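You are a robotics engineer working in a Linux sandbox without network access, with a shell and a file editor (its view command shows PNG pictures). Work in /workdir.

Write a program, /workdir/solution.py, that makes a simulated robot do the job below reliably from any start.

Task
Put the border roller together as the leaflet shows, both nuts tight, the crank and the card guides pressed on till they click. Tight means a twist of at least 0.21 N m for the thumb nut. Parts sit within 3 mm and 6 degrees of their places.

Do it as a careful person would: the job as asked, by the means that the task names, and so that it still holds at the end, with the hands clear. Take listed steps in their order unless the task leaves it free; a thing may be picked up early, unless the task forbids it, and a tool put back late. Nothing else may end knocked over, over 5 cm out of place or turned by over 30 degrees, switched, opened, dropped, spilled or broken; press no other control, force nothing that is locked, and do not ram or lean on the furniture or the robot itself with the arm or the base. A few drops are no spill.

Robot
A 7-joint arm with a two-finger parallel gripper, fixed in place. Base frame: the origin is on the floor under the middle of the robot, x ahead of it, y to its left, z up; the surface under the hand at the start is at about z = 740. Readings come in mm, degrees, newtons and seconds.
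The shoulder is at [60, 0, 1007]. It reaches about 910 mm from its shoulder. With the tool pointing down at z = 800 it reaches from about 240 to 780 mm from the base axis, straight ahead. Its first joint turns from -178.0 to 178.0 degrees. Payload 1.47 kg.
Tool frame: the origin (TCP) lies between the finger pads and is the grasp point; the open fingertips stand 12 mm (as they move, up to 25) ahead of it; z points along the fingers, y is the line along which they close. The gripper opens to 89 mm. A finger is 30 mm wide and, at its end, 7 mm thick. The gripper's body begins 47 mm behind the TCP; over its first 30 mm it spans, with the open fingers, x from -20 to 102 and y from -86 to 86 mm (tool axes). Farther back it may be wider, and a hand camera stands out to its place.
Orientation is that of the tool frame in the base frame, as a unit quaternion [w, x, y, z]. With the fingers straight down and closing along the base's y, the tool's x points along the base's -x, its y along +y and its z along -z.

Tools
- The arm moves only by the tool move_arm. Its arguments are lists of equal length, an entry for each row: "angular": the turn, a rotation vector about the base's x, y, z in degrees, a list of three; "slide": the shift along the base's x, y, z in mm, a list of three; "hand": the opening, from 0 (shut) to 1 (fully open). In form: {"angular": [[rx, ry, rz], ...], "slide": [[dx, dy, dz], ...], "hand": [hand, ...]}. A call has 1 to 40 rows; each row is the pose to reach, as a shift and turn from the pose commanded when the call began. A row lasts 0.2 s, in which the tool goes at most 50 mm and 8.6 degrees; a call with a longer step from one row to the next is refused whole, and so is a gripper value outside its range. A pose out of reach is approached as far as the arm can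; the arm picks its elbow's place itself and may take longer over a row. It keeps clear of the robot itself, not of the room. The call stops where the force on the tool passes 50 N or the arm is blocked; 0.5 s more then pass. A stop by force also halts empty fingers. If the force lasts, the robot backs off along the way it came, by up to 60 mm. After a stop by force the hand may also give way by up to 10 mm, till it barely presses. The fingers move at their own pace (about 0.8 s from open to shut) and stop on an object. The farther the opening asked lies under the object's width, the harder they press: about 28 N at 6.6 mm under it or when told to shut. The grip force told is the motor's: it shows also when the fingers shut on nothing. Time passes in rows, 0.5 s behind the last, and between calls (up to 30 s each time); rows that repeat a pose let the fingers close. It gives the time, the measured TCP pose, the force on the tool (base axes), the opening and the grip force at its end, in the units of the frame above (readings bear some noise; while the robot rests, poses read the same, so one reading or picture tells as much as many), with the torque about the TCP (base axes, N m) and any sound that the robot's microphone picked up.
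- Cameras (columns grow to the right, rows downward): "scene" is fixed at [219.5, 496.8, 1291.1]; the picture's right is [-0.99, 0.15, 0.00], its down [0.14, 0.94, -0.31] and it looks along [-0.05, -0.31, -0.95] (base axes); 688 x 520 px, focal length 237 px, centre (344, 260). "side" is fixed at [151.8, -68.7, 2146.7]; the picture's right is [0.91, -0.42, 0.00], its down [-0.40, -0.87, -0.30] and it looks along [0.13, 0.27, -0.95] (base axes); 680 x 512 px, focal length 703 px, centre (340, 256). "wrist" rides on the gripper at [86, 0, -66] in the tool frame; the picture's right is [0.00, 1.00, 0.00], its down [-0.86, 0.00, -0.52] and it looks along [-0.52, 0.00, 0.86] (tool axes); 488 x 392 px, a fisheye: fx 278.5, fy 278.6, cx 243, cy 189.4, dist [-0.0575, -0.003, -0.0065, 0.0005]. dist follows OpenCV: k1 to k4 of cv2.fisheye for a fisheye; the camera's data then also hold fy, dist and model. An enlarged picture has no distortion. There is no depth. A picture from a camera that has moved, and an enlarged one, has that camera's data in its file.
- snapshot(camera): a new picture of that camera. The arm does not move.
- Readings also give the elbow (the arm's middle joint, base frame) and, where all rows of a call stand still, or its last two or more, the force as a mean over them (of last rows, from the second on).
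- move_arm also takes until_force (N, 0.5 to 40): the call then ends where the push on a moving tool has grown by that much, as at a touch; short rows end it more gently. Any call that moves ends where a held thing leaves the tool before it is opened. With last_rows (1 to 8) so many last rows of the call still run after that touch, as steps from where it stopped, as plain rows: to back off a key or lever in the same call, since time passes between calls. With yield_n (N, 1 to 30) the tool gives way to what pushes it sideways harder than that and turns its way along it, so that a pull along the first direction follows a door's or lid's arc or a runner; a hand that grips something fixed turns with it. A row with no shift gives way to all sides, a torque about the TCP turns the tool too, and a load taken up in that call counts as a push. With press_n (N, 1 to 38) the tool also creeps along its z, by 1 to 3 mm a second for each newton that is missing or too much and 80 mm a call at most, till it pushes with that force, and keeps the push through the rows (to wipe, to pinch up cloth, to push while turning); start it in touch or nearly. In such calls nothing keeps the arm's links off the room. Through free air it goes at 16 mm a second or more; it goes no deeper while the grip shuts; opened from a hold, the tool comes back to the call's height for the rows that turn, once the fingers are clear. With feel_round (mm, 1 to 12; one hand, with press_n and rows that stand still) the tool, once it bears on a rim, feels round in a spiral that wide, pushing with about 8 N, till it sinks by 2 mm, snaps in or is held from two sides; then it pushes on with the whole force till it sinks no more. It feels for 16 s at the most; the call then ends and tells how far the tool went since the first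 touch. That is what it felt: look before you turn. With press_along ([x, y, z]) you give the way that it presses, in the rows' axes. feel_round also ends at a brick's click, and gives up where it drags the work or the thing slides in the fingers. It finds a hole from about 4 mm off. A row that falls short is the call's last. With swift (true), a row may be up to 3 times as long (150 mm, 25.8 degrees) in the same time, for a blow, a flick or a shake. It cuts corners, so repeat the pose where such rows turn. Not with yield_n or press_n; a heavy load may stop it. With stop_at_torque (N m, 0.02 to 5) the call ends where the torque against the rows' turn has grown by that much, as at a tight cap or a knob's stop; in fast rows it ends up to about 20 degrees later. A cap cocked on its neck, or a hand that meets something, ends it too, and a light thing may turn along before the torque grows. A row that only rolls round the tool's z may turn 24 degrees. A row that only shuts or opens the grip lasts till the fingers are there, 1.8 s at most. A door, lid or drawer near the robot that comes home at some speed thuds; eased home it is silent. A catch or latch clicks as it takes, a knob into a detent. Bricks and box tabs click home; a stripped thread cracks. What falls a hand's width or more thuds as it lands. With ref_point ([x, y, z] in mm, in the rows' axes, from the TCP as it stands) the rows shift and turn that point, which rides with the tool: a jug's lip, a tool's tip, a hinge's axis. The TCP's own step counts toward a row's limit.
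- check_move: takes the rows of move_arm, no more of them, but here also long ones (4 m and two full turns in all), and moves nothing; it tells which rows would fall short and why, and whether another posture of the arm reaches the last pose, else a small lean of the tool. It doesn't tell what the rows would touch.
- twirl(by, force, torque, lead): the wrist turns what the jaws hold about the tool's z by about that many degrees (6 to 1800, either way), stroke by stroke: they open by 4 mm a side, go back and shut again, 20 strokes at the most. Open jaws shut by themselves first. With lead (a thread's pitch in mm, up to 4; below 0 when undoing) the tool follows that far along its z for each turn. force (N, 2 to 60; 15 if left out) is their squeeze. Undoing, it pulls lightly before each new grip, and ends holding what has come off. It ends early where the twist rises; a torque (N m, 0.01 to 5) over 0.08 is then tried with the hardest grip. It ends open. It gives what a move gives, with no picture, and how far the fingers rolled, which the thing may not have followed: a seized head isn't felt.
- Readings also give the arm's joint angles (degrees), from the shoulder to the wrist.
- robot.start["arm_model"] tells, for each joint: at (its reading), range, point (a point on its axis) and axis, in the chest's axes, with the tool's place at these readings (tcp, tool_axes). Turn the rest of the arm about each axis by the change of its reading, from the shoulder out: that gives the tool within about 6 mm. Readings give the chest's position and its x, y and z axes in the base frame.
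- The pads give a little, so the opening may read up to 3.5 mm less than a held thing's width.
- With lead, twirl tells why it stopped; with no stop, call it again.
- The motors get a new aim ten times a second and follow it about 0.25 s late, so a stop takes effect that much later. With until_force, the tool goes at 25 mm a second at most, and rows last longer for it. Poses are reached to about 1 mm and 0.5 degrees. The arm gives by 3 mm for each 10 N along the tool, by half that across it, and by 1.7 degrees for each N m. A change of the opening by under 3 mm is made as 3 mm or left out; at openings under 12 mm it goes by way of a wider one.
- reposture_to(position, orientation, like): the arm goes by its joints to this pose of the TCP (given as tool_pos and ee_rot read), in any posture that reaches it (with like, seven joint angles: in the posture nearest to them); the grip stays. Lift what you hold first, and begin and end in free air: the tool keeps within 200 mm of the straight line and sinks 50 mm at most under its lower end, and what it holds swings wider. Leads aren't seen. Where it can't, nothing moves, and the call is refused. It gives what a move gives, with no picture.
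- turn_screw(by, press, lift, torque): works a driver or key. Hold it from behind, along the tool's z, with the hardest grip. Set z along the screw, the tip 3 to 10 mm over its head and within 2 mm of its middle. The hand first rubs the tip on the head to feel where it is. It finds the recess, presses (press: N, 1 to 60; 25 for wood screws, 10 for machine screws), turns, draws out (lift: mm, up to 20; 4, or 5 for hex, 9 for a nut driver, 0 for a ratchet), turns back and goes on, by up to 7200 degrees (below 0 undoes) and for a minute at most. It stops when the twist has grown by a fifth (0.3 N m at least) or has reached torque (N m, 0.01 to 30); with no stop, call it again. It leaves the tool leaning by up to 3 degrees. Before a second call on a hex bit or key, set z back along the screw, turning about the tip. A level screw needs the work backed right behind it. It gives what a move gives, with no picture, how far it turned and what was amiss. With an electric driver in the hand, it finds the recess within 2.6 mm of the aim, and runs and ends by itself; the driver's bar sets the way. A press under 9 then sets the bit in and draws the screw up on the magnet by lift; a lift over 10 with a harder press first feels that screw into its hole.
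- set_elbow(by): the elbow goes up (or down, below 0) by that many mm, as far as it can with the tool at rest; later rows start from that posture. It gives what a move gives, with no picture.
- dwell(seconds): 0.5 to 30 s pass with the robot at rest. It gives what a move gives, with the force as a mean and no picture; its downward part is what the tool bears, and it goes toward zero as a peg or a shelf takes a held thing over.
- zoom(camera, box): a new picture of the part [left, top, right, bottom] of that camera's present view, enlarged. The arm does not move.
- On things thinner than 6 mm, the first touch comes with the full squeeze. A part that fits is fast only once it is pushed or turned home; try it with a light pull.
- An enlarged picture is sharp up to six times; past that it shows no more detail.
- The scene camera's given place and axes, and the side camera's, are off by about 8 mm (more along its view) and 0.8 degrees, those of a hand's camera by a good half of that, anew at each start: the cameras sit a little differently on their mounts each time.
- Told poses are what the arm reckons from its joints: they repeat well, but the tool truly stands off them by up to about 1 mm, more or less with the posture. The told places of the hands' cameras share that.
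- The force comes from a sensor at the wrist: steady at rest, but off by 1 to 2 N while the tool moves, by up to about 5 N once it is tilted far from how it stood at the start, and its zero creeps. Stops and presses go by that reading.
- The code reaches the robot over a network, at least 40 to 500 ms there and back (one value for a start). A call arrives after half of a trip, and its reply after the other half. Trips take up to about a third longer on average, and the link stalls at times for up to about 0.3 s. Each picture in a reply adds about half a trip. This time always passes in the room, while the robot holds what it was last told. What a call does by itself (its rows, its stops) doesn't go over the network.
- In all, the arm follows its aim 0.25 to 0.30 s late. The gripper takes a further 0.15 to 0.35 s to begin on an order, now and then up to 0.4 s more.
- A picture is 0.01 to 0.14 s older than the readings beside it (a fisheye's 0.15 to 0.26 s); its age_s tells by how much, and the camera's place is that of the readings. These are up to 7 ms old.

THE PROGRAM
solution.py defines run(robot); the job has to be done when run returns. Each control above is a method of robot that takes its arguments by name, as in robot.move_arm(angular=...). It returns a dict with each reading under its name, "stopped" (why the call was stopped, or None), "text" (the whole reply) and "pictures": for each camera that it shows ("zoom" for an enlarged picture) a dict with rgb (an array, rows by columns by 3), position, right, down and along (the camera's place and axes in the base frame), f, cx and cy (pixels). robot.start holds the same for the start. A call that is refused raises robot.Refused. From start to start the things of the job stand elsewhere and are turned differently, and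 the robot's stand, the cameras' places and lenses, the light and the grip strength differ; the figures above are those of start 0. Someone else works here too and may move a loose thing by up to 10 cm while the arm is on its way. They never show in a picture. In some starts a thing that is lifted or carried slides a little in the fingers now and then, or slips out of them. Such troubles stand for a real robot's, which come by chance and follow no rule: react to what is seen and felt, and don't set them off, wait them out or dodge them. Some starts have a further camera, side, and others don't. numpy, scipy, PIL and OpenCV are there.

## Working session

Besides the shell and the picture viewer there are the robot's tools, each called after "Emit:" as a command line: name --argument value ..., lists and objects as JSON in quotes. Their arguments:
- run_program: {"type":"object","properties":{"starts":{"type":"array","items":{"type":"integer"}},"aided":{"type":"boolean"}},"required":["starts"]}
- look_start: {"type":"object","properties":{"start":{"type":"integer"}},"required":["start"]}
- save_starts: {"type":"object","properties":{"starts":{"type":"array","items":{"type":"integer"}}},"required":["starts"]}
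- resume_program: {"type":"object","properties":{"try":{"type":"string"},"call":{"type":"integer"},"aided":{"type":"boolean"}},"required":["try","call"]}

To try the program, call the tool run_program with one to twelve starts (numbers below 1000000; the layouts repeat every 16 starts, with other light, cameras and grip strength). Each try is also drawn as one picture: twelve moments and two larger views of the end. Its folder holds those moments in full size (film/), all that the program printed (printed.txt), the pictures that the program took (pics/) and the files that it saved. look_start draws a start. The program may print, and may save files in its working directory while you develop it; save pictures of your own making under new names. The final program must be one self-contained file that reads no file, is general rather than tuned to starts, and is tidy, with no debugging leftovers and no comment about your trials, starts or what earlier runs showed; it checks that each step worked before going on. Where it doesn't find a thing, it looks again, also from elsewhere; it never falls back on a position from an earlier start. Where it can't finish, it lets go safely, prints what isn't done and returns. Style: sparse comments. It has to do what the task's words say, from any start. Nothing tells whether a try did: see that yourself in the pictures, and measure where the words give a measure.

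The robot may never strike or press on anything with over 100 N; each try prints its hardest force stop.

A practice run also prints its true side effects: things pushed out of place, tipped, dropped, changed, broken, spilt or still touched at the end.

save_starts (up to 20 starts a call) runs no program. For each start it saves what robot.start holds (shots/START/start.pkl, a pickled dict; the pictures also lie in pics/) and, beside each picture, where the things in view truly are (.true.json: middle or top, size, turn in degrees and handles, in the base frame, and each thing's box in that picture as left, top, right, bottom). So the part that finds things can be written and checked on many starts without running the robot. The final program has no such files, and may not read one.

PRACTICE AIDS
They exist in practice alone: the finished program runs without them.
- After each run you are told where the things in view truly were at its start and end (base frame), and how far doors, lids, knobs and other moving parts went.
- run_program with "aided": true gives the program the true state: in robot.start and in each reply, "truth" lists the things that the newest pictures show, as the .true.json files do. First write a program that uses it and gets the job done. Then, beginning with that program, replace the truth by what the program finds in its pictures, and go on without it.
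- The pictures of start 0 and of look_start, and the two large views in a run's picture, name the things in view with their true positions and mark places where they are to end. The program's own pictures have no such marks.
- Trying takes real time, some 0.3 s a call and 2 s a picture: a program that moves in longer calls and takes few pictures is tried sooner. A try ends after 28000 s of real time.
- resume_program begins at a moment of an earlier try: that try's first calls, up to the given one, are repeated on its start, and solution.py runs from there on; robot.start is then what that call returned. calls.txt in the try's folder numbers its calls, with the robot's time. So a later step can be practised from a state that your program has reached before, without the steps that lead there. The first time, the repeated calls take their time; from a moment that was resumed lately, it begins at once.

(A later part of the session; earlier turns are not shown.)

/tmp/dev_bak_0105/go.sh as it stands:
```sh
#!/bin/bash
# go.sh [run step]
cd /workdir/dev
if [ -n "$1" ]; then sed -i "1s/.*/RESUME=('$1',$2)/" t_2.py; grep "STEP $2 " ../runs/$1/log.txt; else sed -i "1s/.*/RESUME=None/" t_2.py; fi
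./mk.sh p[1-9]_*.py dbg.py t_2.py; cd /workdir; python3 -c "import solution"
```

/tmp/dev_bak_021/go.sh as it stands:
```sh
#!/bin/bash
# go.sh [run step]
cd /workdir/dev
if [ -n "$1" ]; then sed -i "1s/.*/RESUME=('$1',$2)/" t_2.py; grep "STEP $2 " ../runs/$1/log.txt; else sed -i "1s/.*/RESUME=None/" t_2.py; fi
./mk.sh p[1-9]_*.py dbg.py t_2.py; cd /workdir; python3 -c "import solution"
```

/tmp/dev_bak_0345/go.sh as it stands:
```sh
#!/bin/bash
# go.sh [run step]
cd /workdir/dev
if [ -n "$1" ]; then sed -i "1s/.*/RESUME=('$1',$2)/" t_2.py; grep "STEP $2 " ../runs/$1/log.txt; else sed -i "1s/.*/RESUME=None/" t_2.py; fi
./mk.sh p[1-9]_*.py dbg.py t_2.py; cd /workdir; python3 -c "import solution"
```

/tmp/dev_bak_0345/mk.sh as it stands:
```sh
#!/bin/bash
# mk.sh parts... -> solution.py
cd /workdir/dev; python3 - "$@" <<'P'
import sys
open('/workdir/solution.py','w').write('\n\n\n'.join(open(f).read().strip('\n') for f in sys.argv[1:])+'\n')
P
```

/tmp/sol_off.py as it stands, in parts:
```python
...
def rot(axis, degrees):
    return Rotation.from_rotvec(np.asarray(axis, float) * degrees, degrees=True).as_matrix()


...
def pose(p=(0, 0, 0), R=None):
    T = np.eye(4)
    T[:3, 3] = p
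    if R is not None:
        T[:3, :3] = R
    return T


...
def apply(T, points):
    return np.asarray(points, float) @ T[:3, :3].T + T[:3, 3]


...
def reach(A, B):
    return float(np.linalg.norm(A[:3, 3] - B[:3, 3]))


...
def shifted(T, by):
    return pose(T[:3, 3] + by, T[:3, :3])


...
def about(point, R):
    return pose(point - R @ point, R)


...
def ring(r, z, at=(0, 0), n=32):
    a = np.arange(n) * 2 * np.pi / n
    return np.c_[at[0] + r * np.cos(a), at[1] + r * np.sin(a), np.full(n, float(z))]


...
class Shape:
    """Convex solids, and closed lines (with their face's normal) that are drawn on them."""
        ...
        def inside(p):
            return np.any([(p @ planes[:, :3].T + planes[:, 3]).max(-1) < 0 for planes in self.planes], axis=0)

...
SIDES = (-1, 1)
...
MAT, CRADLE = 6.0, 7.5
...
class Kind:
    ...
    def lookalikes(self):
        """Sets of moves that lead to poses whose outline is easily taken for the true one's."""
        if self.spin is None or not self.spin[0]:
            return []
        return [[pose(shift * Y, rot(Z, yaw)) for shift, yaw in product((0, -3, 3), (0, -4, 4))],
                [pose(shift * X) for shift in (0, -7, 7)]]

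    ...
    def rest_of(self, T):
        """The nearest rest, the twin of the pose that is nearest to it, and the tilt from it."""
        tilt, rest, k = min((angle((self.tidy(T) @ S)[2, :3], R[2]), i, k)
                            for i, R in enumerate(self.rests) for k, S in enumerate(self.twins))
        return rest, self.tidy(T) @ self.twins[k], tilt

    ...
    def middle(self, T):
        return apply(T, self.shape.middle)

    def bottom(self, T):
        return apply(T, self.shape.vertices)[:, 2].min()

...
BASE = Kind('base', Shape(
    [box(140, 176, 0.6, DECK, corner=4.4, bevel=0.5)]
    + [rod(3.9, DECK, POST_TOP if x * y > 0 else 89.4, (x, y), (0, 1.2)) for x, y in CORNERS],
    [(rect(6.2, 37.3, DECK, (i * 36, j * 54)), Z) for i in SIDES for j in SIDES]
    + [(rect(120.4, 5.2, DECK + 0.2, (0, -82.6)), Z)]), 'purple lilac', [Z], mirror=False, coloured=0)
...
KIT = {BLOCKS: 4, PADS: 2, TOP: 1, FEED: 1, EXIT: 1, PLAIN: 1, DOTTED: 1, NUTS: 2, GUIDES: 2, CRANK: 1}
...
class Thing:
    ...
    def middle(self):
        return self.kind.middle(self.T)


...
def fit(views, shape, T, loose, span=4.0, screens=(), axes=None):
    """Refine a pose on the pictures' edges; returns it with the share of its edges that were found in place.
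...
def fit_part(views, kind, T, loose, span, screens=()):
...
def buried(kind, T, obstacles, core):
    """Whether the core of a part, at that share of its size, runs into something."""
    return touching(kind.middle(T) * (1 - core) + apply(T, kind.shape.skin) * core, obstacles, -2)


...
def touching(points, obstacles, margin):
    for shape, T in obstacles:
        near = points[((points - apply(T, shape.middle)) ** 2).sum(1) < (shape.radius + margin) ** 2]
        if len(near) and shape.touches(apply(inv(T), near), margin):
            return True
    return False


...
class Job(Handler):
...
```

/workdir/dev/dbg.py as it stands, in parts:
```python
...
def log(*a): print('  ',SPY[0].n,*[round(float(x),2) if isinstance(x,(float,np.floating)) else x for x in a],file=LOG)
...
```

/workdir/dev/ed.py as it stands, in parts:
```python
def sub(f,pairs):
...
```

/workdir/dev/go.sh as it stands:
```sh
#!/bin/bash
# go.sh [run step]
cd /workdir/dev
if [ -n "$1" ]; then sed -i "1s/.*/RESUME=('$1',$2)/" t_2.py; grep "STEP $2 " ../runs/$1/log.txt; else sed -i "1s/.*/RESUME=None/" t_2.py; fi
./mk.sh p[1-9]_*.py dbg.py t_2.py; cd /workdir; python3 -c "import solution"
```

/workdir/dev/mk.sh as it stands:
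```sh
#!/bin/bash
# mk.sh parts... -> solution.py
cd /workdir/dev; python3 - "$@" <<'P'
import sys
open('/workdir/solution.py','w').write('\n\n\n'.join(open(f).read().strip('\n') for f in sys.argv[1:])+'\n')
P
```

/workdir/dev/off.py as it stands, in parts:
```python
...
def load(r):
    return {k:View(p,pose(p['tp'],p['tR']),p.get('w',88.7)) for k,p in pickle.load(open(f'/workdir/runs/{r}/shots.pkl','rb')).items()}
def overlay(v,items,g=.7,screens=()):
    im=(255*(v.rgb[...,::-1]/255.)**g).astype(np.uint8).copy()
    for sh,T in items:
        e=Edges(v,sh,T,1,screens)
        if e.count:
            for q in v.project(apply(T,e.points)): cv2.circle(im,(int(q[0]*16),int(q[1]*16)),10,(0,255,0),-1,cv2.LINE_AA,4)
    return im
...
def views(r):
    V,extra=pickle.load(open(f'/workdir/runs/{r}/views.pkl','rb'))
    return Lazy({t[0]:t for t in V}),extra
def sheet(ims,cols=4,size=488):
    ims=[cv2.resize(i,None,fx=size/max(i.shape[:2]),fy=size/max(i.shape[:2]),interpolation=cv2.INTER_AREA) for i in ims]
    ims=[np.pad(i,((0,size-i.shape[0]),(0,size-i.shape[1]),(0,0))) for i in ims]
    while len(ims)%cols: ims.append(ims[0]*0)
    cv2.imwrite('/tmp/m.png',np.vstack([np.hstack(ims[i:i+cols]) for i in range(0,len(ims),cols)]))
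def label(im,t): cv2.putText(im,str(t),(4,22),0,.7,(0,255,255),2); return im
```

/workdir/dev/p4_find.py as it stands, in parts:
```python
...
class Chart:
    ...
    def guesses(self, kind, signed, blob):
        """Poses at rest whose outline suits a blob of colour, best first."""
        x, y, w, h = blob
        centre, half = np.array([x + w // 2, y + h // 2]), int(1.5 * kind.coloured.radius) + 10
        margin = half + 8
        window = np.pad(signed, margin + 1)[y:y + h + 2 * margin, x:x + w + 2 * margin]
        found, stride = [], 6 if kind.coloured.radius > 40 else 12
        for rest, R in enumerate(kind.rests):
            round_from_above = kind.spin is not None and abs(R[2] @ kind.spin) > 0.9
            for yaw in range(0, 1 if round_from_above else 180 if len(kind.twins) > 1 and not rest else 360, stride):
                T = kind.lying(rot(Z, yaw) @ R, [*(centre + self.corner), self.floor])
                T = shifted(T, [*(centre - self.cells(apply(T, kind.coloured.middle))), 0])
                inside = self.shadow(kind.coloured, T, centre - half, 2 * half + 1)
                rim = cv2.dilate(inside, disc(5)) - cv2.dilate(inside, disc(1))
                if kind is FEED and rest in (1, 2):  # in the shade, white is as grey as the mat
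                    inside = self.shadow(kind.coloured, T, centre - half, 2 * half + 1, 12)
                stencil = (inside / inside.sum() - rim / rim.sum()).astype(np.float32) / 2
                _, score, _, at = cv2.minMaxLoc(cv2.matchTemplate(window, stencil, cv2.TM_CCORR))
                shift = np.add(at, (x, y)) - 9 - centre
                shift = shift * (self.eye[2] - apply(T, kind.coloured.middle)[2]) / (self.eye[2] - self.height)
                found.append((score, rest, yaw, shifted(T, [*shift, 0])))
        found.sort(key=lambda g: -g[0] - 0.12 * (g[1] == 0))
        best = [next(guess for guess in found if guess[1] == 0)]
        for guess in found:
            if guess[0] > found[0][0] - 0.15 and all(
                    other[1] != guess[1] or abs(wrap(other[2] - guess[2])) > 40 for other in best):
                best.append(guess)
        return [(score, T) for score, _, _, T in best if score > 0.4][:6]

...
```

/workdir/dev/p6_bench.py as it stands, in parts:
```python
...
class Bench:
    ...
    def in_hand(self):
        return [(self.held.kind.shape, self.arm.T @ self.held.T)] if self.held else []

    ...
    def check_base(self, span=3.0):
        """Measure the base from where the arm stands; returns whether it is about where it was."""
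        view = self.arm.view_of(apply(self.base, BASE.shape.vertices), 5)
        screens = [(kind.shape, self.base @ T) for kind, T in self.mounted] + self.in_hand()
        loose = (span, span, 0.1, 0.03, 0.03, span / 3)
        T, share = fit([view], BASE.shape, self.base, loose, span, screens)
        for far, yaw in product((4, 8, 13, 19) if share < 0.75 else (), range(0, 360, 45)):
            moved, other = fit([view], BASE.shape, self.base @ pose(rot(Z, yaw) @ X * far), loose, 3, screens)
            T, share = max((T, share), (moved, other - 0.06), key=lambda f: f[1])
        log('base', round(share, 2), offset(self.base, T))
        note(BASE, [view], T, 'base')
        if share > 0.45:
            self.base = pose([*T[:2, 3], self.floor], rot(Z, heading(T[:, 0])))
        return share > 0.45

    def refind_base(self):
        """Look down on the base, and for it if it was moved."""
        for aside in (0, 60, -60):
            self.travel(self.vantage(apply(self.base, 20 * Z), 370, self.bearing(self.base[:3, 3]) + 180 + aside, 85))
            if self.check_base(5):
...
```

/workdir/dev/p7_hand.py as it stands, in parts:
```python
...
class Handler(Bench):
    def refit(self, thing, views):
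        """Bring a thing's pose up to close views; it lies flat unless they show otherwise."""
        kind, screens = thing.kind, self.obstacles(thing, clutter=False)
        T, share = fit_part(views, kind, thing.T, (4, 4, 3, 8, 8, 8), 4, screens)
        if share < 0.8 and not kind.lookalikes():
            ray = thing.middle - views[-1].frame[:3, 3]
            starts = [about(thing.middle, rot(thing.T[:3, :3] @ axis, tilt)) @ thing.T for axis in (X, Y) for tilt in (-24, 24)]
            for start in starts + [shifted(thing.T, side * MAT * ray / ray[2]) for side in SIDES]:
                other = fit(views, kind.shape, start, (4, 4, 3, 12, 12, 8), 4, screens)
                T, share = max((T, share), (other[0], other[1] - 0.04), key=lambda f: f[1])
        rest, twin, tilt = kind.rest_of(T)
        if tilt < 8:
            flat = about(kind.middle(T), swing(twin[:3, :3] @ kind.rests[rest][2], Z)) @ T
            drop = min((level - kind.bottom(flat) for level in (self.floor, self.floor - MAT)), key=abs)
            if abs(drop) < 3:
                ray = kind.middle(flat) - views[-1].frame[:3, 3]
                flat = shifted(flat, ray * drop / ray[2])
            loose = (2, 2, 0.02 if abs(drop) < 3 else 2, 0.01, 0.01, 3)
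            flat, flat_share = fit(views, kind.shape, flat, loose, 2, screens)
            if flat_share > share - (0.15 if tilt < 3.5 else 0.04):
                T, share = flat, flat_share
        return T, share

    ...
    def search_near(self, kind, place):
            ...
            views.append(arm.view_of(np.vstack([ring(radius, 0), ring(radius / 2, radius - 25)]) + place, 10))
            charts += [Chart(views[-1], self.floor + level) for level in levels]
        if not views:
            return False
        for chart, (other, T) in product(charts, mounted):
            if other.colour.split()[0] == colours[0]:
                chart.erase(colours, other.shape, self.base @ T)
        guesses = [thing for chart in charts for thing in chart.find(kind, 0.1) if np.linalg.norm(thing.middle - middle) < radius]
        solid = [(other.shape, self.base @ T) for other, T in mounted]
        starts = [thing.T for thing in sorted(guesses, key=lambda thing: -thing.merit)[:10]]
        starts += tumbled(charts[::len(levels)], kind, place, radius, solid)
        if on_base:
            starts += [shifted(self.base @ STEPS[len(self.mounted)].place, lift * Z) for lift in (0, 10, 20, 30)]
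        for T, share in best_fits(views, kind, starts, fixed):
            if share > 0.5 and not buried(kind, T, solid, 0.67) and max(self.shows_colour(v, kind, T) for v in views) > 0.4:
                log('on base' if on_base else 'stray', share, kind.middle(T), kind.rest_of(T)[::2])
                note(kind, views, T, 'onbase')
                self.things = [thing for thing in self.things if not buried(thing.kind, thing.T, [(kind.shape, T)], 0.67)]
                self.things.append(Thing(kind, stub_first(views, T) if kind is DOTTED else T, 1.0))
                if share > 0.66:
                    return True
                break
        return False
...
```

```bash
cd /workdir/dev; cat > /tmp/e.py <<'E'
from ed import sub
sub('p6_bench.py',[(("        screens = [(kind.shape, self.base @ T) for kind, T in self.mounted] + self.in_hand()\n        loose = (span","        log('base', round(share, 2)"),
'''        loose = (span, span, 0.1, 0.03, 0.03, span / 3)

        def measure(T, span):
            screens = [(kind.shape, T @ place) for kind, place in self.mounted] + self.in_hand()
            return fit([view], BASE.shape, T, loose, span, screens)

        T, share = measure(self.base, span)
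        if share < 0.75:
            parts = [apply(place, solid) for kind, place in self.mounted for solid in kind.shape.solids]
            whole = Shape(BASE.shape.solids + parts, BASE.shape.lines)
            starts = [T] + [self.base @ pose(shift) for far in (4, 8, 13, 19) for shift in ring(far, 0, n=8)]
            moved, other = max((fit([view], whole, P, loose, 3, self.in_hand()) for P in starts), key=lambda f: f[1])
            if other > 0.45 and reach(moved, T) > 2:
                T, share = measure(moved, 1.5)
        log('base', round(share, 2)''')])
sub('p4_find.py',[("(inside / inside.sum() - rim / rim.sum())","(inside / max(inside.sum(), 1) - rim / max(rim.sum(), 1))")])
E
cat ed.py; PYTHONPATH=. python3 /tmp/e.py; sed -n '/def check_base/,/def refind/p' p6_bench.py
sed -n '/STEP 9/,/STEP 10/p' ../runs/032_start111/log.txt | cut -c1-200;  sed -n '/STEP 5/,/STEP 6/p' ../runs/032_start116/log.txt | cut -c1-200; sed -n '/STEP 2/,/STEP 3/p' ../runs/032_start110/log.txt | cut -c1-200; grep "bearing\|beari:" ../runs/032_start110/log.txt | head -1
```

```text
def sub(f,pairs):
    s=open(f).read()
    for a,b in pairs:
        if isinstance(a,tuple):
            i=s.index(a[0]); j=s.index(a[1],i) if a[1] else len(s); s=s[:i]+b+s[j:]
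        else:
            assert a in s,(f,a); s=s.replace(a,b)
    open(f,'w').write(s)
    def check_base(self, span=3.0):
        """Measure the base from where the arm stands; returns whether it is about where it was."""
        view = self.arm.view_of(apply(self.base, BASE.shape.vertices), 5)
        loose = (span, span, 0.1, 0.03, 0.03, span / 3)

        def measure(T, span):
            screens = [(kind.shape, T @ place) for kind, place in self.mounted] + self.in_hand()
            return fit([view], BASE.shape, T, loose, span, screens)

        T, share = measure(self.base, span)
        if share < 0.75:
            parts = [apply(place, solid) for kind, place in self.mounted for solid in kind.shape.solids]
            whole = Shape(BASE.shape.solids + parts, BASE.shape.lines)
            starts = [T] + [self.base @ pose(shift) for far in (4, 8, 13, 19) for shift in ring(far, 0, n=8)]
            moved, other = max((fit([view], whole, P, loose, 3, self.in_hand()) for P in starts), key=lambda f: f[1])
            if other > 0.45 and reach(moved, T) > 2:
                T, share = measure(moved, 1.5)
        log('base', round(share, 2)        log('base', round(share, 2), offset(self.base, T))
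        note(BASE, [view], T, 'base')
        if share > 0.45:
            self.base = pose([*T[:2, 3], self.floor], rot(Z, heading(T[:, 0])))
        return share > 0.45

    def refind_base(self):
STEP 9 dotted roller 442 76
   446 examine dotted roller [0.63, 0.66] (0, 0.0) [738.9  180.58 748.3 ]
   449 moved? 0.37 [-1.12  0.52 -0.   -0.   -0.01 -0.09]
   453 examine dotted roller [0.57, 0.58] (0, 1.2720940824698908e-05) [735.94 183.67 752.72]
   456 moved? 0.38 [ 1.7   0.98  0.01 -0.    0.01 -0.81]
   460 examine dotted roller [0.57, 0.58] (0, 1.2547858734911261e-05) [736.56 183.25 752.72]
   463 take True lean 0 0.38 [ 2.44 -0.15  0.   -0.82 -0.    0.02] [738.1  181.36 752.72]
   466 touched 3.93
   513 stray 0.7 [739.4  178.5  766.02] (0, 0.13023743170234645)
   517 examine dotted roller [0.54, 0.6] (0, 9.448138345707807) [737.62 181.21 756.27]
   523 moved? 0.44 [-0.37  0.1  -0.06  0.05  0.   -0.27]
   527 examine dotted roller [0.58, 0.6] (0, 1.7455443435103742e-05) [739.   178.45 766.7 ]
   532 take True lean 0 0.65 [ 0.22  0.35 -0.08  3.78 -0.   -0.05] [739.39 178.52 766.62]
   535 gripped 25.7 [-0.07  0.55  0.53 -0.05 -0.1  -0.1 ]
   541 held [ 0.22 -0.3  -0.07  0.    0.32  0.01] 0.86 [ 0.69 -0.22 -0.71  0.    1.11  0.05]
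   542 base 0.7 [-0.91 -0.1   0.01  0.   -0.    0.06]
   543 hover 0 [-0.28  0.43  0.    0.    0.18  0.08]
   544 seat 1.52 [-3.5 -3.   6.7] []
   548 sits None 0.81 0.97 [0.43 0.15 2.96] 1.37
   552 sits 140 0.88 0.98 [-0.61  0.23  1.49] 1.47
STEP 10 pressure pad 552 120
STEP 5 card guide 195 50
   200 examine card guide [0.99, 0.99] (0, 2.522608571055896e-05) [516.89 466.81 752.64]
   204 take False lean 0 1.0 [ 0.01  0.06 -0.    0.22 -0.    0.  ] [516.93 466.82 752.66]
   206 gripped 14.0 [-0.17 -0.04 -0.12  0.05  0.25 -0.31]
   212 held [-0.77  0.01 -0.27 -0.    0.01 -0.  ] 0.88 [-0.61 -0.1  -0.46  0.    0.55 -0.05]
   214 laid 0.15
   220 examine card guide [0.91, 0.91] (0, 1.0173887179578492e-05) [549.02  92.73 752.64]
   226 take True lean 65 1.0 [ 0.   -0.35  0.75 -0.15  0.01 -0.  ] [549.69  92.25 752.65]
   228 touched 7.62
   236 examine card guide [0.93, 0.93] (0, 1.3740186487444049e-05) [549.1   92.67 752.64]
   241 take False lean 0 1.0 [ 0.01 -0.44  0.32 -0.57  0.01 -0.  ] [549.61  92.59 752.65]
   248 gripped 13.5 [-0.57 -0.3  -0.42  0.35 -0.08  0.23]
   251 held [-0.28  0.07 -0.21 -0.   -0.03 -0.01] 0.97 [ 0.24  0.08 -0.75  0.    0.26 -0.02]
   253 laid -0.59
   260 examine card guide [0.99, 0.99] (0, 3.01129245035748e-05) [561.24  49.71 752.64]
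   266 take True lean 65 1.0 [ 0.01 -0.62  0.54  0.04  0.01  0.  ] [562.05  49.56 752.65]
   270 gripped 14.0 [-0.16 -0.29 -0.32  0.24  0.04  0.14]
   277 held [ 0.14  0.15 -0.03  0.   -0.03 -0.01] 0.85 [ 0.37  0.17 -0.24  0.01 -0.74 -0.01]
   278 base 0.86 [ 0.26  0.36  0.03 -0.01 -0.   -0.07]
   279 play 0.89 [ 0.35 -0.09  0.22 -0.    0.01  0.29]
   280 hover 0 [ 0.27  0.04 -0.13 -0.05  0.21 -0.05]
   281 seat -0.21 [ 0.1 -0.3  2.8] []
   284 sits None 1.0 1.0 [ 0.08 -0.37  0.  ] 0.27
   290 press 0.7 ['snap']
STEP 6 card guide 292 56
STEP 2 plain roller 101 34
   145 stray 0.52 [341.69 503.   757.78] (0, 0.2501461349769766)
   166 stray 0.78 [407.48 614.21 785.12] (0, 54.11936149625593)
   169 examine plain roller [0.34] (0, 0.0) [341.83 501.87 758.67]
   175 examine plain roller [0.56] (0, 54.41973084608747) [409.23 610.11 779.3 ]
   205 examine plain roller [0.83, 0.83] (0, 8.913658556096819e-06) [398.66 230.03 766.13]
   210 take True lean 0 0.93 [-0.09  0.19 -0.16 -2.02 -0.    0.04] [398.58 229.83 765.97]
   212 gripped 25.3 [ 0.03 -0.14  0.18  0.22 -0.35  0.19]
   218 held [-0.11 -0.15  0.12  0.    0.26 -0.21] 0.95 [-0.07 -0.15  0.07  0.    0.35 -0.22]
   219 base 0.76 [-0.   -0.3  -0.05 -0.01  0.01 -0.01]
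   220 hover 0 [-0.45 -0.22 -0.    0.    0.26 -0.18]
   221 seat 0.43 [ 0.   0.  -0.4] []
   224 sits None 0.88 0.94 [ 0.02 -0.01  0.99] 0.35
STEP 3 feed table 224 134
   49 beari: 0.88/0 0.84/3 0.45/0 | press: 0.82/0 0.68/0 | top b: 0.95/0 | feed : 0.74/0 | exit : 0.49/0 | plain: 0.39/0 | dotte: 0.53/0 | thumb: 0.79/0 0.56/0 | card : 0.91/0 0.69/0 0.48/0 0.43/0 | crank: 0.78/0
```

```bash
cd /workdir/dev; python3 - <<'E'
from ed import sub
sub('p6_bench.py',[("log('base', round(share, 2)        log(","log(")])
E
cat > /tmp/v.py <<'E'
import sys; sys.path.insert(0,'/workdir/dev')
from off import *
ims=[]
for a in sys.argv[1:]:
    r,ns=a.split(':'); V,_=views(r); N=pickle.load(open(f'/workdir/runs/{r}/notes.pkl','rb')); K={k.name:k for k in [*KIT,BASE]}
    for n in map(int,ns.split(',')):
        n=max(k for k in V if k<=n)
        ims.append(label(overlay(V[n],[(K[name].shape,T) for name,ns,T,tag in N if n in ns]),n))
sheet(ims,min(4,len(ims)),380)
E
OMP_NUM_THREADS=1 python3 /tmp/v.py 032_start111:446,463,527,532 032_start110:145,166,175,205
```

```text
(no output)
```

View /tmp/m.png

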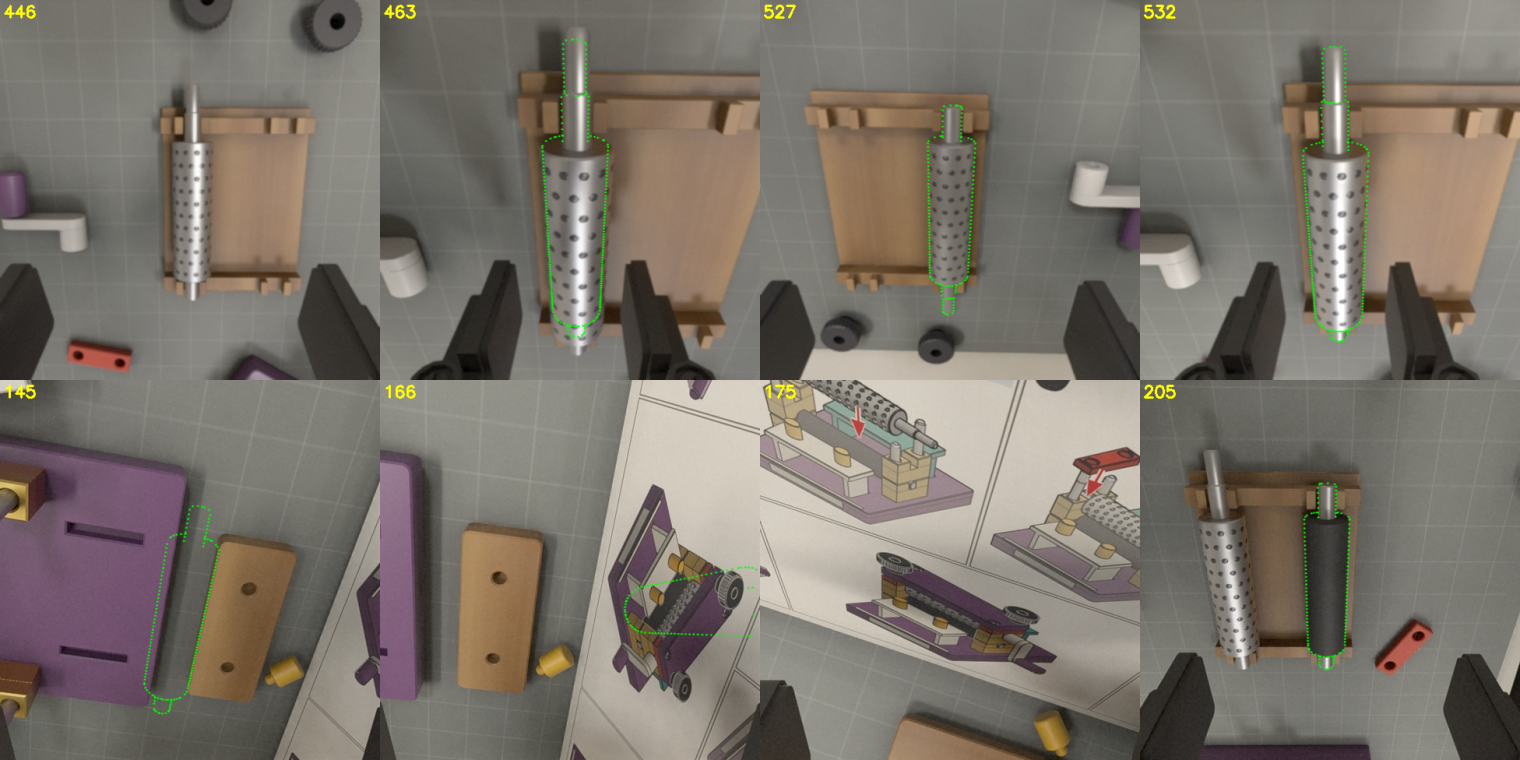

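```bash
cd /workdir/dev; cat > /tmp/ro.py <<'E'
import sys; sys.path.insert(0,'/workdir/dev')
from off import *
from multiprocessing import Pool
def one(r):
    cv2.setNumThreads(1)
    V,ex=views(r); N=pickle.load(open(f'/workdir/runs/{r}/notes.pkl','rb')); K={k.name:k for k in KIT}; floor=ex[2]
    out=[]
    for name,ns,T,tag in N:
        if tag!='mat' or 'roller' not in name: continue
        k=K[name]; v=V[ns[0]]; ray=k.middle(T)-v.frame[:3,3]; s=f'{name[:3]} {k.middle(T)[2]-floor-13:.0f}:'
        for level in (CRADLE,0,-MAT):
            P=shifted(T,ray*(floor+level-k.bottom(T))/ray[2])
            F,sh=fit_part([v],k,P,(4,4,3,8,8,8),4)
            s+=f' {sh:.2f}@{k.middle(F)[2]-floor-13:.0f}'
        out.append(s)
    return r[4:]+' '+' | '.join(out)
if __name__=='__main__':
    with Pool(2) as p:
        for o in p.map(one,sys.argv[1:]): print(o)
E
OMP_NUM_THREADS=1 python3 /tmp/ro.py $(cd ../runs; ls -d 032_* 029_*)
```

```text
start100 pla 7: 0.83@7 0.81@7 0.51@-5 | dot 8: 0.69@8 0.66@3 0.63@-9
start101 pla 7: 0.86@6 0.87@6 0.52@-5 | dot 7: 0.65@7 0.60@0 0.62@-10
start102 pla 7: 0.88@8 0.87@7 0.48@-4 | dot 8: 0.77@8 0.62@-1 0.61@-6
start103 pla 7: 0.93@6 0.93@6 0.51@-4 | dot 8: 0.78@8 0.72@4 0.64@-7
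start104 pla 7: 0.96@7 0.86@5 0.91@5 | dot 7: 0.66@7 0.65@-0 0.63@-6
start105 pla 7: 0.90@6 0.89@6 0.71@3 | dot 8: 0.63@9 0.66@-2 0.65@-9
start106 pla 7: 0.90@7 0.87@6 0.53@-3 | dot 8: 0.72@6 0.70@3 0.65@-7
start107 pla 8: 0.93@7 0.93@7 0.48@-4 | dot 8: 0.68@7 0.67@2 0.64@-7
start96 pla 7: 0.88@7 0.88@6 0.49@-4 | dot 8: 0.84@8 0.66@6 0.67@-6
start97 pla 7: 0.90@6 0.90@5 0.82@3 | dot 8: 0.61@8 0.60@0 0.68@-9
start98 pla 7: 0.93@7 0.92@7 0.49@-3 | dot 7: 0.79@8 0.57@1 0.55@-7
start99 pla 8: 0.87@7 0.83@6 0.54@-5 | dot 3: 0.62@7 0.64@1 0.63@-9
start108 pla 7: 0.88@7 0.83@6 0.49@-4 | dot 7: 0.66@7 0.58@-1 0.62@-8
start109 pla 8: 0.92@7 0.92@6 0.46@-5 | dot 8: 0.77@8 0.69@3 0.61@-6
start110 pla 7: 0.85@7 0.84@7 0.47@-5 | dot 7: 0.81@8 0.62@4 0.60@-6
start111 pla 7: 0.92@5 0.93@5 0.77@2 | dot -6: 0.76@10 0.54@-3 0.61@-7 | dot 8: 0.59@7 0.60@-1 0.63@-7
start112 pla 8: 0.92@7 0.92@6 0.85@5 | dot 8: 0.77@8 0.73@6 0.61@-6
start113 pla 7: 0.87@7 0.84@5 0.49@-3 | dot 8: 0.70@7 0.65@3 0.65@-9
start114 pla 7: 0.94@6 0.93@6 0.50@-6 | dot 7: 0.81@8 0.79@6 0.57@-8
start115 pla 7: 0.87@6 0.85@6 0.41@-5 | dot 8: 0.74@9 0.52@1 0.61@-8
start116 pla 7: 0.90@7 0.91@6 0.53@-3 | dot 7: 0.69@8 0.64@1 0.68@-8
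start117 pla 7: 0.90@7 0.91@7 0.51@-3 | dot 7: 0.80@8 0.63@4 0.60@-7
start118 pla 7: 0.87@7 0.86@6 0.48@-3 | dot 8: 0.84@8 0.65@5 0.58@-6
start119 pla 7: 0.88@6 0.88@6 0.47@-4 | dot 8: 0.82@8 0.76@5 0.56@-8
```

```bash
cd /workdir/dev; for r in ../runs/029_* ../runs/032_*; do grep "beari:" $r/log.txt | cut -c6- | sed 's/\/0//g'; done
```

```text
 beari: 0.72 0.68 0.61 0.50 | press: 0.77 0.68 | top b: 0.96 | feed : 0.69 | exit : 0.96 0.38 | plain: 0.73 | dotte: 0.62 | thumb: 0.94 0.25/1 | card : 0.80 0.79 | crank: 0.81
 beari: 0.81 0.75/3 0.67 0.59/3 | press: 0.80 0.68 | top b: 0.61 | feed : 0.84 | exit : | plain: 0.75 0.26 | dotte: 0.51 | thumb: 0.75 0.63 | card : 0.85 0.84 | crank: 0.71
 beari: 0.89 0.68 0.68 0.67 | press: 0.81 0.69 | top b: 0.97 | feed : 0.59 | exit : 0.80 | plain: 0.80 | dotte: 0.50 | thumb: 0.88 0.85 0.27/1 | card : 0.88 0.88 0.33 | crank: 0.66
 beari: 0.87 0.86 0.73 0.69 | press: 0.76 0.75 | top b: 0.67 | feed : 0.60 | exit : 0.59 | plain: 0.76 | dotte: 0.54 | thumb: 0.81 0.72 | card : 0.89 0.82 | crank: 0.74
 beari: 0.87 0.76 0.72 0.45 | press: 0.78 0.74 | top b: 0.95 | feed : 0.78 | exit : 0.87 | plain: 0.80 | dotte: 0.53 | thumb: 0.98 0.84 | card : 0.84 0.75 | crank: 0.81
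 beari: 0.72 0.66 0.63 0.50 | press: 0.62 0.44 | top b: 0.76 | feed : 0.69 | exit : 0.59 | plain: 0.67 0.28 | dotte: 0.54 | thumb: 0.85 0.52 | card : 0.83 0.71 0.41 | crank: 0.77
 beari: 0.86 0.67 0.56 0.30/3 | press: 0.75 0.57/1 | top b: 0.93 | feed : 0.65 | exit : 0.94 | plain: 0.77 0.26 | dotte: 0.55 | thumb: 0.95 | card : 0.80 0.69 | crank: 0.67
 beari: 0.82 0.78 0.77 0.58 | press: 0.87 0.84 | top b: 0.90 | feed : 0.71 | exit : 0.99 0.43 | plain: 0.74 | dotte: 0.60 | thumb: 0.94 0.60 | card : 0.88 0.86 | crank: 0.75
 beari: 0.80 0.75 0.75 0.49 | press: 0.74 0.68 | top b: 0.94 | feed : 0.67 | exit : 0.97 0.49 | plain: 0.71 0.28 | dotte: 0.53 | thumb: 0.66 0.64 | card : 0.82 0.64 | crank: 0.80
 beari: 0.65 0.54 0.52 0.49 | press: 0.62 0.51 | top b: 0.85 | feed : 0.50 | exit : 0.56 | plain: 0.60 | dotte: 0.53 | thumb: 0.49 0.42/1 | card : 0.80 0.77 | crank: 0.81
 beari: 0.83 0.70 0.58 0.49/3 | press: 0.83 0.79 | top b: 0.96 | feed : 0.62 | exit : 0.97 | plain: 0.54 0.26 | dotte: 0.57 | thumb: 0.83 0.80 | card : 0.79 0.76 | crank: 0.78
 beari: 0.85 0.82 0.77 0.65 | press: 0.81 0.78 | top b: 0.96 | feed : 0.77 | exit : 0.82 | plain: 0.68 0.32 | dotte: 0.53 | thumb: 0.93 0.84 | card : 0.75 0.75 | crank: 0.83
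 beari: 0.87 0.74 0.59 0.54 | press: 0.65 0.64 | top b: 0.93 | feed : 0.59 | exit : 0.75 | plain: 0.72 | dotte: 0.55 | thumb: 0.94 0.81 0.26/2 | card : 0.59 0.56 | crank: 0.83
 beari: 0.84 0.83 0.71 0.43/1 | press: 0.78 0.53 | top b: 0.92 | feed : 0.56 | exit : 0.73 0.49 | plain: 0.83 | dotte: 0.52 | thumb: 0.97 | card : 0.91 0.86 0.32 | crank: 0.62
 beari: 0.88 0.84/3 0.45 | press: 0.82 0.68 | top b: 0.95 | feed : 0.74 | exit : 0.49 | plain: 0.39 | dotte: 0.53 | thumb: 0.79 0.56 | card : 0.91 0.69 0.48 0.43 | crank: 0.78
 beari: 0.79/3 0.78/3 0.63 0.43 | press: 0.62 0.45 | top b: 0.88 | feed : 0.55 | exit : 0.45/3 | plain: 0.66 0.26 | dotte: 0.62 | thumb: 0.80 0.66 | card : 0.80 0.74 | crank: 0.80
 beari: 0.86 0.73 0.72 0.57 | press: 0.81 0.72 | top b: 0.80 | feed : 0.64 | exit : 0.97 0.48 | plain: 0.58 0.28 0.27 | dotte: 0.52 | thumb: 0.61 0.61 | card : 0.76 0.73 | crank: 0.78
 beari: 0.78 0.70 0.69 0.68 | press: 0.79 0.78 | top b: 0.95 | feed : 0.56 | exit : 0.72 | plain: 0.68 0.28 | dotte: 0.56 | thumb: 0.79 0.72 | card : 0.80 0.80 | crank: 0.74
 beari: 0.68 0.66 0.63 0.61/3 | press: 0.69 0.62 | top b: 0.92 | feed : 0.58 | exit : 0.96 | plain: 0.65 0.27 | dotte: 0.53 | thumb: 0.76 0.59 0.26/1 | card : 0.79 0.71 | crank: 0.80
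 beari: 0.78 0.75/3 0.64 0.58 | press: 0.72 0.69 | top b: 0.91 | feed : 0.80 | exit : 0.46 | plain: 0.66 | dotte: 0.51 | thumb: 0.82 0.63 | card : 0.77 0.74 | crank: 0.83
 beari: 0.75 0.74 0.64 0.51/3 | press: 0.75 0.57 | top b: 0.95 | feed : 0.77 0.69 | exit : 0.96 0.41 | plain: 0.74 | dotte: 0.55 | thumb: 0.93 | card : 0.81 0.78 | crank: 0.85
 beari: 0.87 0.77 0.69 0.65 | press: 0.89 0.71 | top b: 0.69 | feed : 0.67 0.62 | exit : 0.38 | plain: 0.77 0.35 | dotte: 0.55 | thumb: 0.85 0.55 | card : 0.91 0.86 | crank: 0.79
 beari: 0.83 0.81 0.80/3 0.76 | press: 0.79 0.67 | top b: 0.97 | feed : 0.57 | exit : 0.88 | plain: 0.72 0.26 | dotte: 0.52 | thumb: 0.87 0.83 | card : 0.91 0.88 0.43 | crank: 0.82
 beari: 0.88 0.86 0.76 0.72 | press: 0.76 0.74 | top b: 0.72 | feed : 0.57 | exit : 0.64 | plain: 0.74 | dotte: 0.55 | thumb: 0.79 0.73 | card : 0.88 0.84 0.33 0.30 | crank: 0.76
```

```bash
cd /workdir/dev; OMP_NUM_THREADS=1 python3 bench.py 032_start110 032_start119 032_start109 029_start101 032_start118 029_start106 032_start111
```

```text
start110 19s |bea 88 45 84r3 --|pre 82 68|top 95|fee 74|exi 49|pla 39|dot 53|thu 56 79|car 91 69 F48,43|cra F78
start119 22s |bea 76 86 88 72|pre 76 74|top 72|fee 57|exi 64|pla 74|dot 55|thu 73 79|car 84 88|cra F76
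start109 21s |bea 71 84 -- 83 F43|pre 78 53|top 92|fee 56|exi 73 F49|pla 83|dot 52|thu -- 97|car 86 91|cra F62
start101 21s |bea 81 75r3 59r3 67|pre 80 68|top 61|fee 84|exi --|pla 75|dot -- F51|thu 63 75|car 84 85|cra F71
start118 21s |bea 76 81 80r3 83|pre 79 67|top 97|fee 57|exi 88|pla 72|dot 52|thu 87 83|car 91 88 F43|cra F82
start106 20s |bea 86 67 56 30r3|pre 75 57r1|top 93|fee 65|exi 94|pla 77|dot 55|thu -- 95|car 80 69|cra F67
start111 23s |bea 79r3 78r3 43 63|pre 62 45|top 88|fee 55|exi 45r3|pla 66|dot 62|thu 80 66|car 74 80|cra F80
```

View /tmp/m.png

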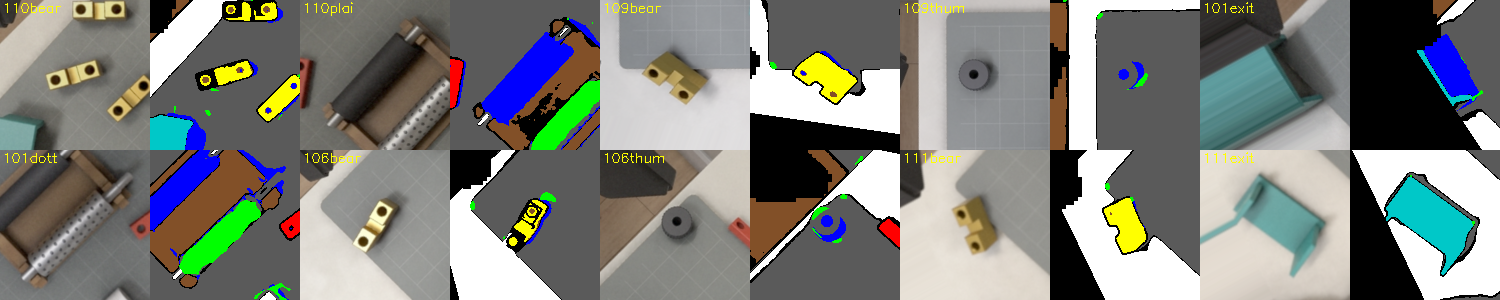

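```bash
cd /workdir/dev; cat > /tmp/e.py <<'E'
from ed import sub
sub('p7_hand.py',[(("        if share < 0.8 and not kind.lookalikes():","        rest, twin, tilt = kind.rest_of(T)\n        if tilt < 8"),
'''        ray = kind.middle(T) - views[0].frame[:3, 3]
        if share < 0.8 and not kind.lookalikes():
            starts = [about(thing.middle, rot(thing.T[:3, :3] @ axis, tilt)) @ thing.T for axis in (X, Y) for tilt in (-24, 24)]
            for start in starts + [shifted(thing.T, side * MAT * ray / ray[2]) for side in SIDES]:
                other = fit(views, kind.shape, start, (4, 4, 3, 12, 12, 8), 4, screens)
                T, share = max((T, share), (other[0], other[1] - 0.04), key=lambda f: f[1])
        elif share < 0.8 and kind.bottom(T) < self.floor + CRADLE + 3:
            starts = [shifted(T, ray * (self.floor + level - kind.bottom(T)) / ray[2]) for level in (CRADLE, 0, -MAT)]
            fits = [(T, share)] + [fit_part(views, kind, start, (4, 4, 3, 8, 8, 8), 4, screens) for start in starts]
            bonus = 0.08 * touching(starts[0][None, :3, 3], self.clutter, 3)  # over wood, a roller lies in its cradle
            T, share = max(fits, key=lambda f: f[1] + bonus * (abs(kind.bottom(f[0]) - self.floor - CRADLE) < 2.5))
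'''),
("        solid = [(other.shape, self.base @ T) for other, T in mounted]\n",""),
("place, radius, solid)","place, radius, fixed)"),("buried(kind, T, solid, 0.67)","buried(kind, T, fixed, 0.67)")])
E
PYTHONPATH=. python3 /tmp/e.py
cat > /tmp/ro2.py <<'E'
import sys; sys.path.insert(0,'/workdir/dev')
from bench import *
def one(r):
    cv2.setNumThreads(1)
    V,ex=views(r); N=pickle.load(open(f'/workdir/runs/{r}/notes.pkl','rb')); K={k.name:k for k in KIT}
    s=pickle.load(open(f'/workdir/runs/{r}/state2.pkl','rb')); st=pickle.load(open(f'/workdir/runs/{r}/start.pkl','rb'))
    class R: start=st; Refused=Exception
    b=Job(R()); b.floor,b.base,b.leaflet,b.arm.mount=s['floor'],s['base'],s['leaflet'],s['mount']; floor=b.floor
    b.clutter=[(Shape(c),np.eye(4)) for c in s['clutter']]
    out=[]
    for name,ns,T,tag in N:
        if tag!='mat' or 'dotted' not in name: continue
        k=K[name]; v=V[ns[0]]; ray=k.middle(T)-v.frame[:3,3]; s=f'{name[:3]} {k.middle(T)[2]-floor-13:.0f} wood={touching(T[None,:3,3],b.clutter,3)}:'
        for level in (CRADLE,0,-MAT):
            P=shifted(T,ray*(floor+level-k.bottom(T))/ray[2])
            F,sh=b.refit(Thing(k,P),[v]); F2,sh2=b.refit(Thing(k,P),[v,V[ns[1]]])
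            s+=f' {sh:.2f}@{k.middle(F)[2]-floor-13:.0f}/{sh2:.2f}@{k.middle(F2)[2]-floor-13:.0f}'
        out.append(s)
    return r[4:]+' '+' | '.join(out)
if __name__=='__main__':
    with Pool(2) as p:
        for o in p.map(one,sys.argv[1:]): print(o)
E
OMP_NUM_THREADS=1 python3 /tmp/ro2.py $(cd ../runs; ls -d 032_* 029_*)
```

```text
start100 dot 8 wood=True: 0.62@8/0.72@8 0.68@-3/0.72@8 0.61@7/0.75@8
start101 dot 7 wood=True: 0.61@7/0.71@7 0.61@7/0.59@-0 0.60@7/0.71@7
start102 dot 8 wood=True: 0.79@8/0.77@8 0.69@10/0.78@8 0.73@8/0.68@9
start103 dot 8 wood=True: 0.73@8/0.79@8 0.64@9/0.80@8 0.70@8/0.79@8
start104 dot 7 wood=True: 0.66@7/0.67@7 0.62@7/0.68@7 0.62@7/0.67@7
start105 dot 8 wood=True: 0.52@8/0.62@8 0.55@7/0.61@8 0.65@-9/0.60@8
start106 dot 8 wood=True: 0.68@7/0.75@8 0.66@7/0.77@8 0.65@7/0.74@8
start107 dot 8 wood=True: 0.61@7/0.74@8 0.60@-0/0.75@8 0.69@7/0.74@8
start96 dot 8 wood=True: 0.77@8/0.76@8 0.76@8/0.76@8 0.77@7/0.69@9
start97 dot 8 wood=True: 0.58@8/0.63@7 0.56@8/0.63@7 0.71@-4/0.63@7
start98 dot 7 wood=True: 0.74@8/0.78@7 0.72@8/0.77@7 0.71@8/0.78@7
start99 dot 3 wood=True: 0.59@7/0.71@8 0.58@7/0.71@8 0.55@-0/0.70@8
start108 dot 7 wood=True: 0.61@7/0.68@7 0.62@-1/0.52@-0 0.60@8/0.65@7
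start109 dot 8 wood=True: 0.78@8/0.71@8 0.75@8/0.71@8 0.80@8/0.69@8
start110 dot 7 wood=True: 0.75@8/0.77@7 0.79@8/0.50@-0 0.74@10/0.78@7
start111 dot -6 wood=True: 0.64@8/0.76@8 0.77@9/0.75@8 0.65@8/0.76@8 | dot 8 wood=True: 0.56@8/0.65@8 0.62@3/0.68@8 0.61@8/0.64@8
start112 dot 8 wood=True: 0.74@8/0.77@8 0.70@9/0.79@7 0.69@9/0.73@8
start113 dot 8 wood=True: 0.64@7/0.77@8 0.72@8/0.78@8 0.67@8/0.77@8
start114 dot 7 wood=True: 0.72@8/0.50@7 0.72@8/0.46@0 0.74@7/0.51@3
start115 dot 8 wood=True: 0.69@8/0.64@8 0.71@8/0.67@8 0.68@10/0.40@-0
start116 dot 7 wood=True: 0.59@8/0.70@7 0.62@8/0.60@9 0.62@8/0.71@7
start117 dot 7 wood=True: 0.75@8/0.68@7 0.74@8/0.72@7 0.70@9/0.68@7
start118 dot 8 wood=True: 0.72@8/0.72@7 0.72@8/0.72@7 0.70@8/0.71@8
start119 dot 8 wood=True: 0.72@8/0.79@8 0.72@8/0.79@8 0.65@9/0.76@8
```

```bash
cd /workdir/dev; cat > /tmp/e.py <<'E'
from ed import sub
sub('p7_hand.py',[("        ray = kind.middle(T) - views[0].frame[:3, 3]\n","        ray = thing.middle - views[0].frame[:3, 3]\n"),
("starts = [shifted(T, ray * (self.floor + level - kind.bottom(T)) / ray[2]) for level in (CRADLE, 0, -MAT)]",
 "starts = [shifted(thing.T, ray * (self.floor + level - kind.bottom(thing.T)) / ray[2]) for level in (CRADLE, 0, -MAT)]")])
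E
PYTHONPATH=. python3 /tmp/e.py; OMP_NUM_THREADS=1 python3 /tmp/ro2.py $(cd ../runs; ls -d 032_*); grep -A2 "examine dotted" ../runs/032_start114/log.txt
```

```text
start108 dot 7 wood=True: 0.61@7/0.69@7 0.61@7/0.69@7 0.61@7/0.69@7
start109 dot 8 wood=True: 0.77@8/0.69@8 0.77@8/0.69@8 0.77@8/0.69@8
start110 dot 7 wood=True: 0.75@8/0.77@7 0.75@8/0.77@7 0.75@8/0.77@7
start111 dot -6 wood=True: 0.65@10/0.69@9 0.65@10/0.69@9 0.65@10/0.69@9 | dot 8 wood=True: 0.56@8/0.65@8 0.56@8/0.65@8 0.56@8/0.65@8
start112 dot 8 wood=True: 0.74@8/0.77@8 0.74@8/0.77@8 0.74@8/0.77@8
start113 dot 8 wood=True: 0.64@7/0.77@8 0.64@7/0.77@8 0.64@7/0.77@8
start114 dot 7 wood=True: 0.72@8/0.50@7 0.72@8/0.50@7 0.72@8/0.50@7
start115 dot 8 wood=True: 0.69@8/0.64@8 0.69@8/0.64@8 0.69@8/0.64@8
start116 dot 7 wood=True: 0.60@8/0.70@7 0.60@8/0.70@7 0.60@8/0.70@7
start117 dot 7 wood=True: 0.75@8/0.71@7 0.75@8/0.71@7 0.75@8/0.71@7
start118 dot 8 wood=True: 0.72@8/0.72@7 0.72@8/0.72@7 0.72@8/0.72@7
start119 dot 8 wood=True: 0.72@8/0.79@8 0.72@8/0.79@8 0.72@8/0.79@8
   443 examine dotted roller [0.72, 0.54] (0, 2.8406423375891032e-05) [593.12 192.11 766.85]
   448 take True lean 0 0.5 [-0.65  0.1  -0.74 -2.35  0.   -0.19] [592.7  192.61 766.11]
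   455 gripped 25.5 [ 1.22 -0.05 -0.26 -0.   -0.    0.25]
```

```bash
cd /workdir/dev; ./go.sh
```

```text
(no output)
```

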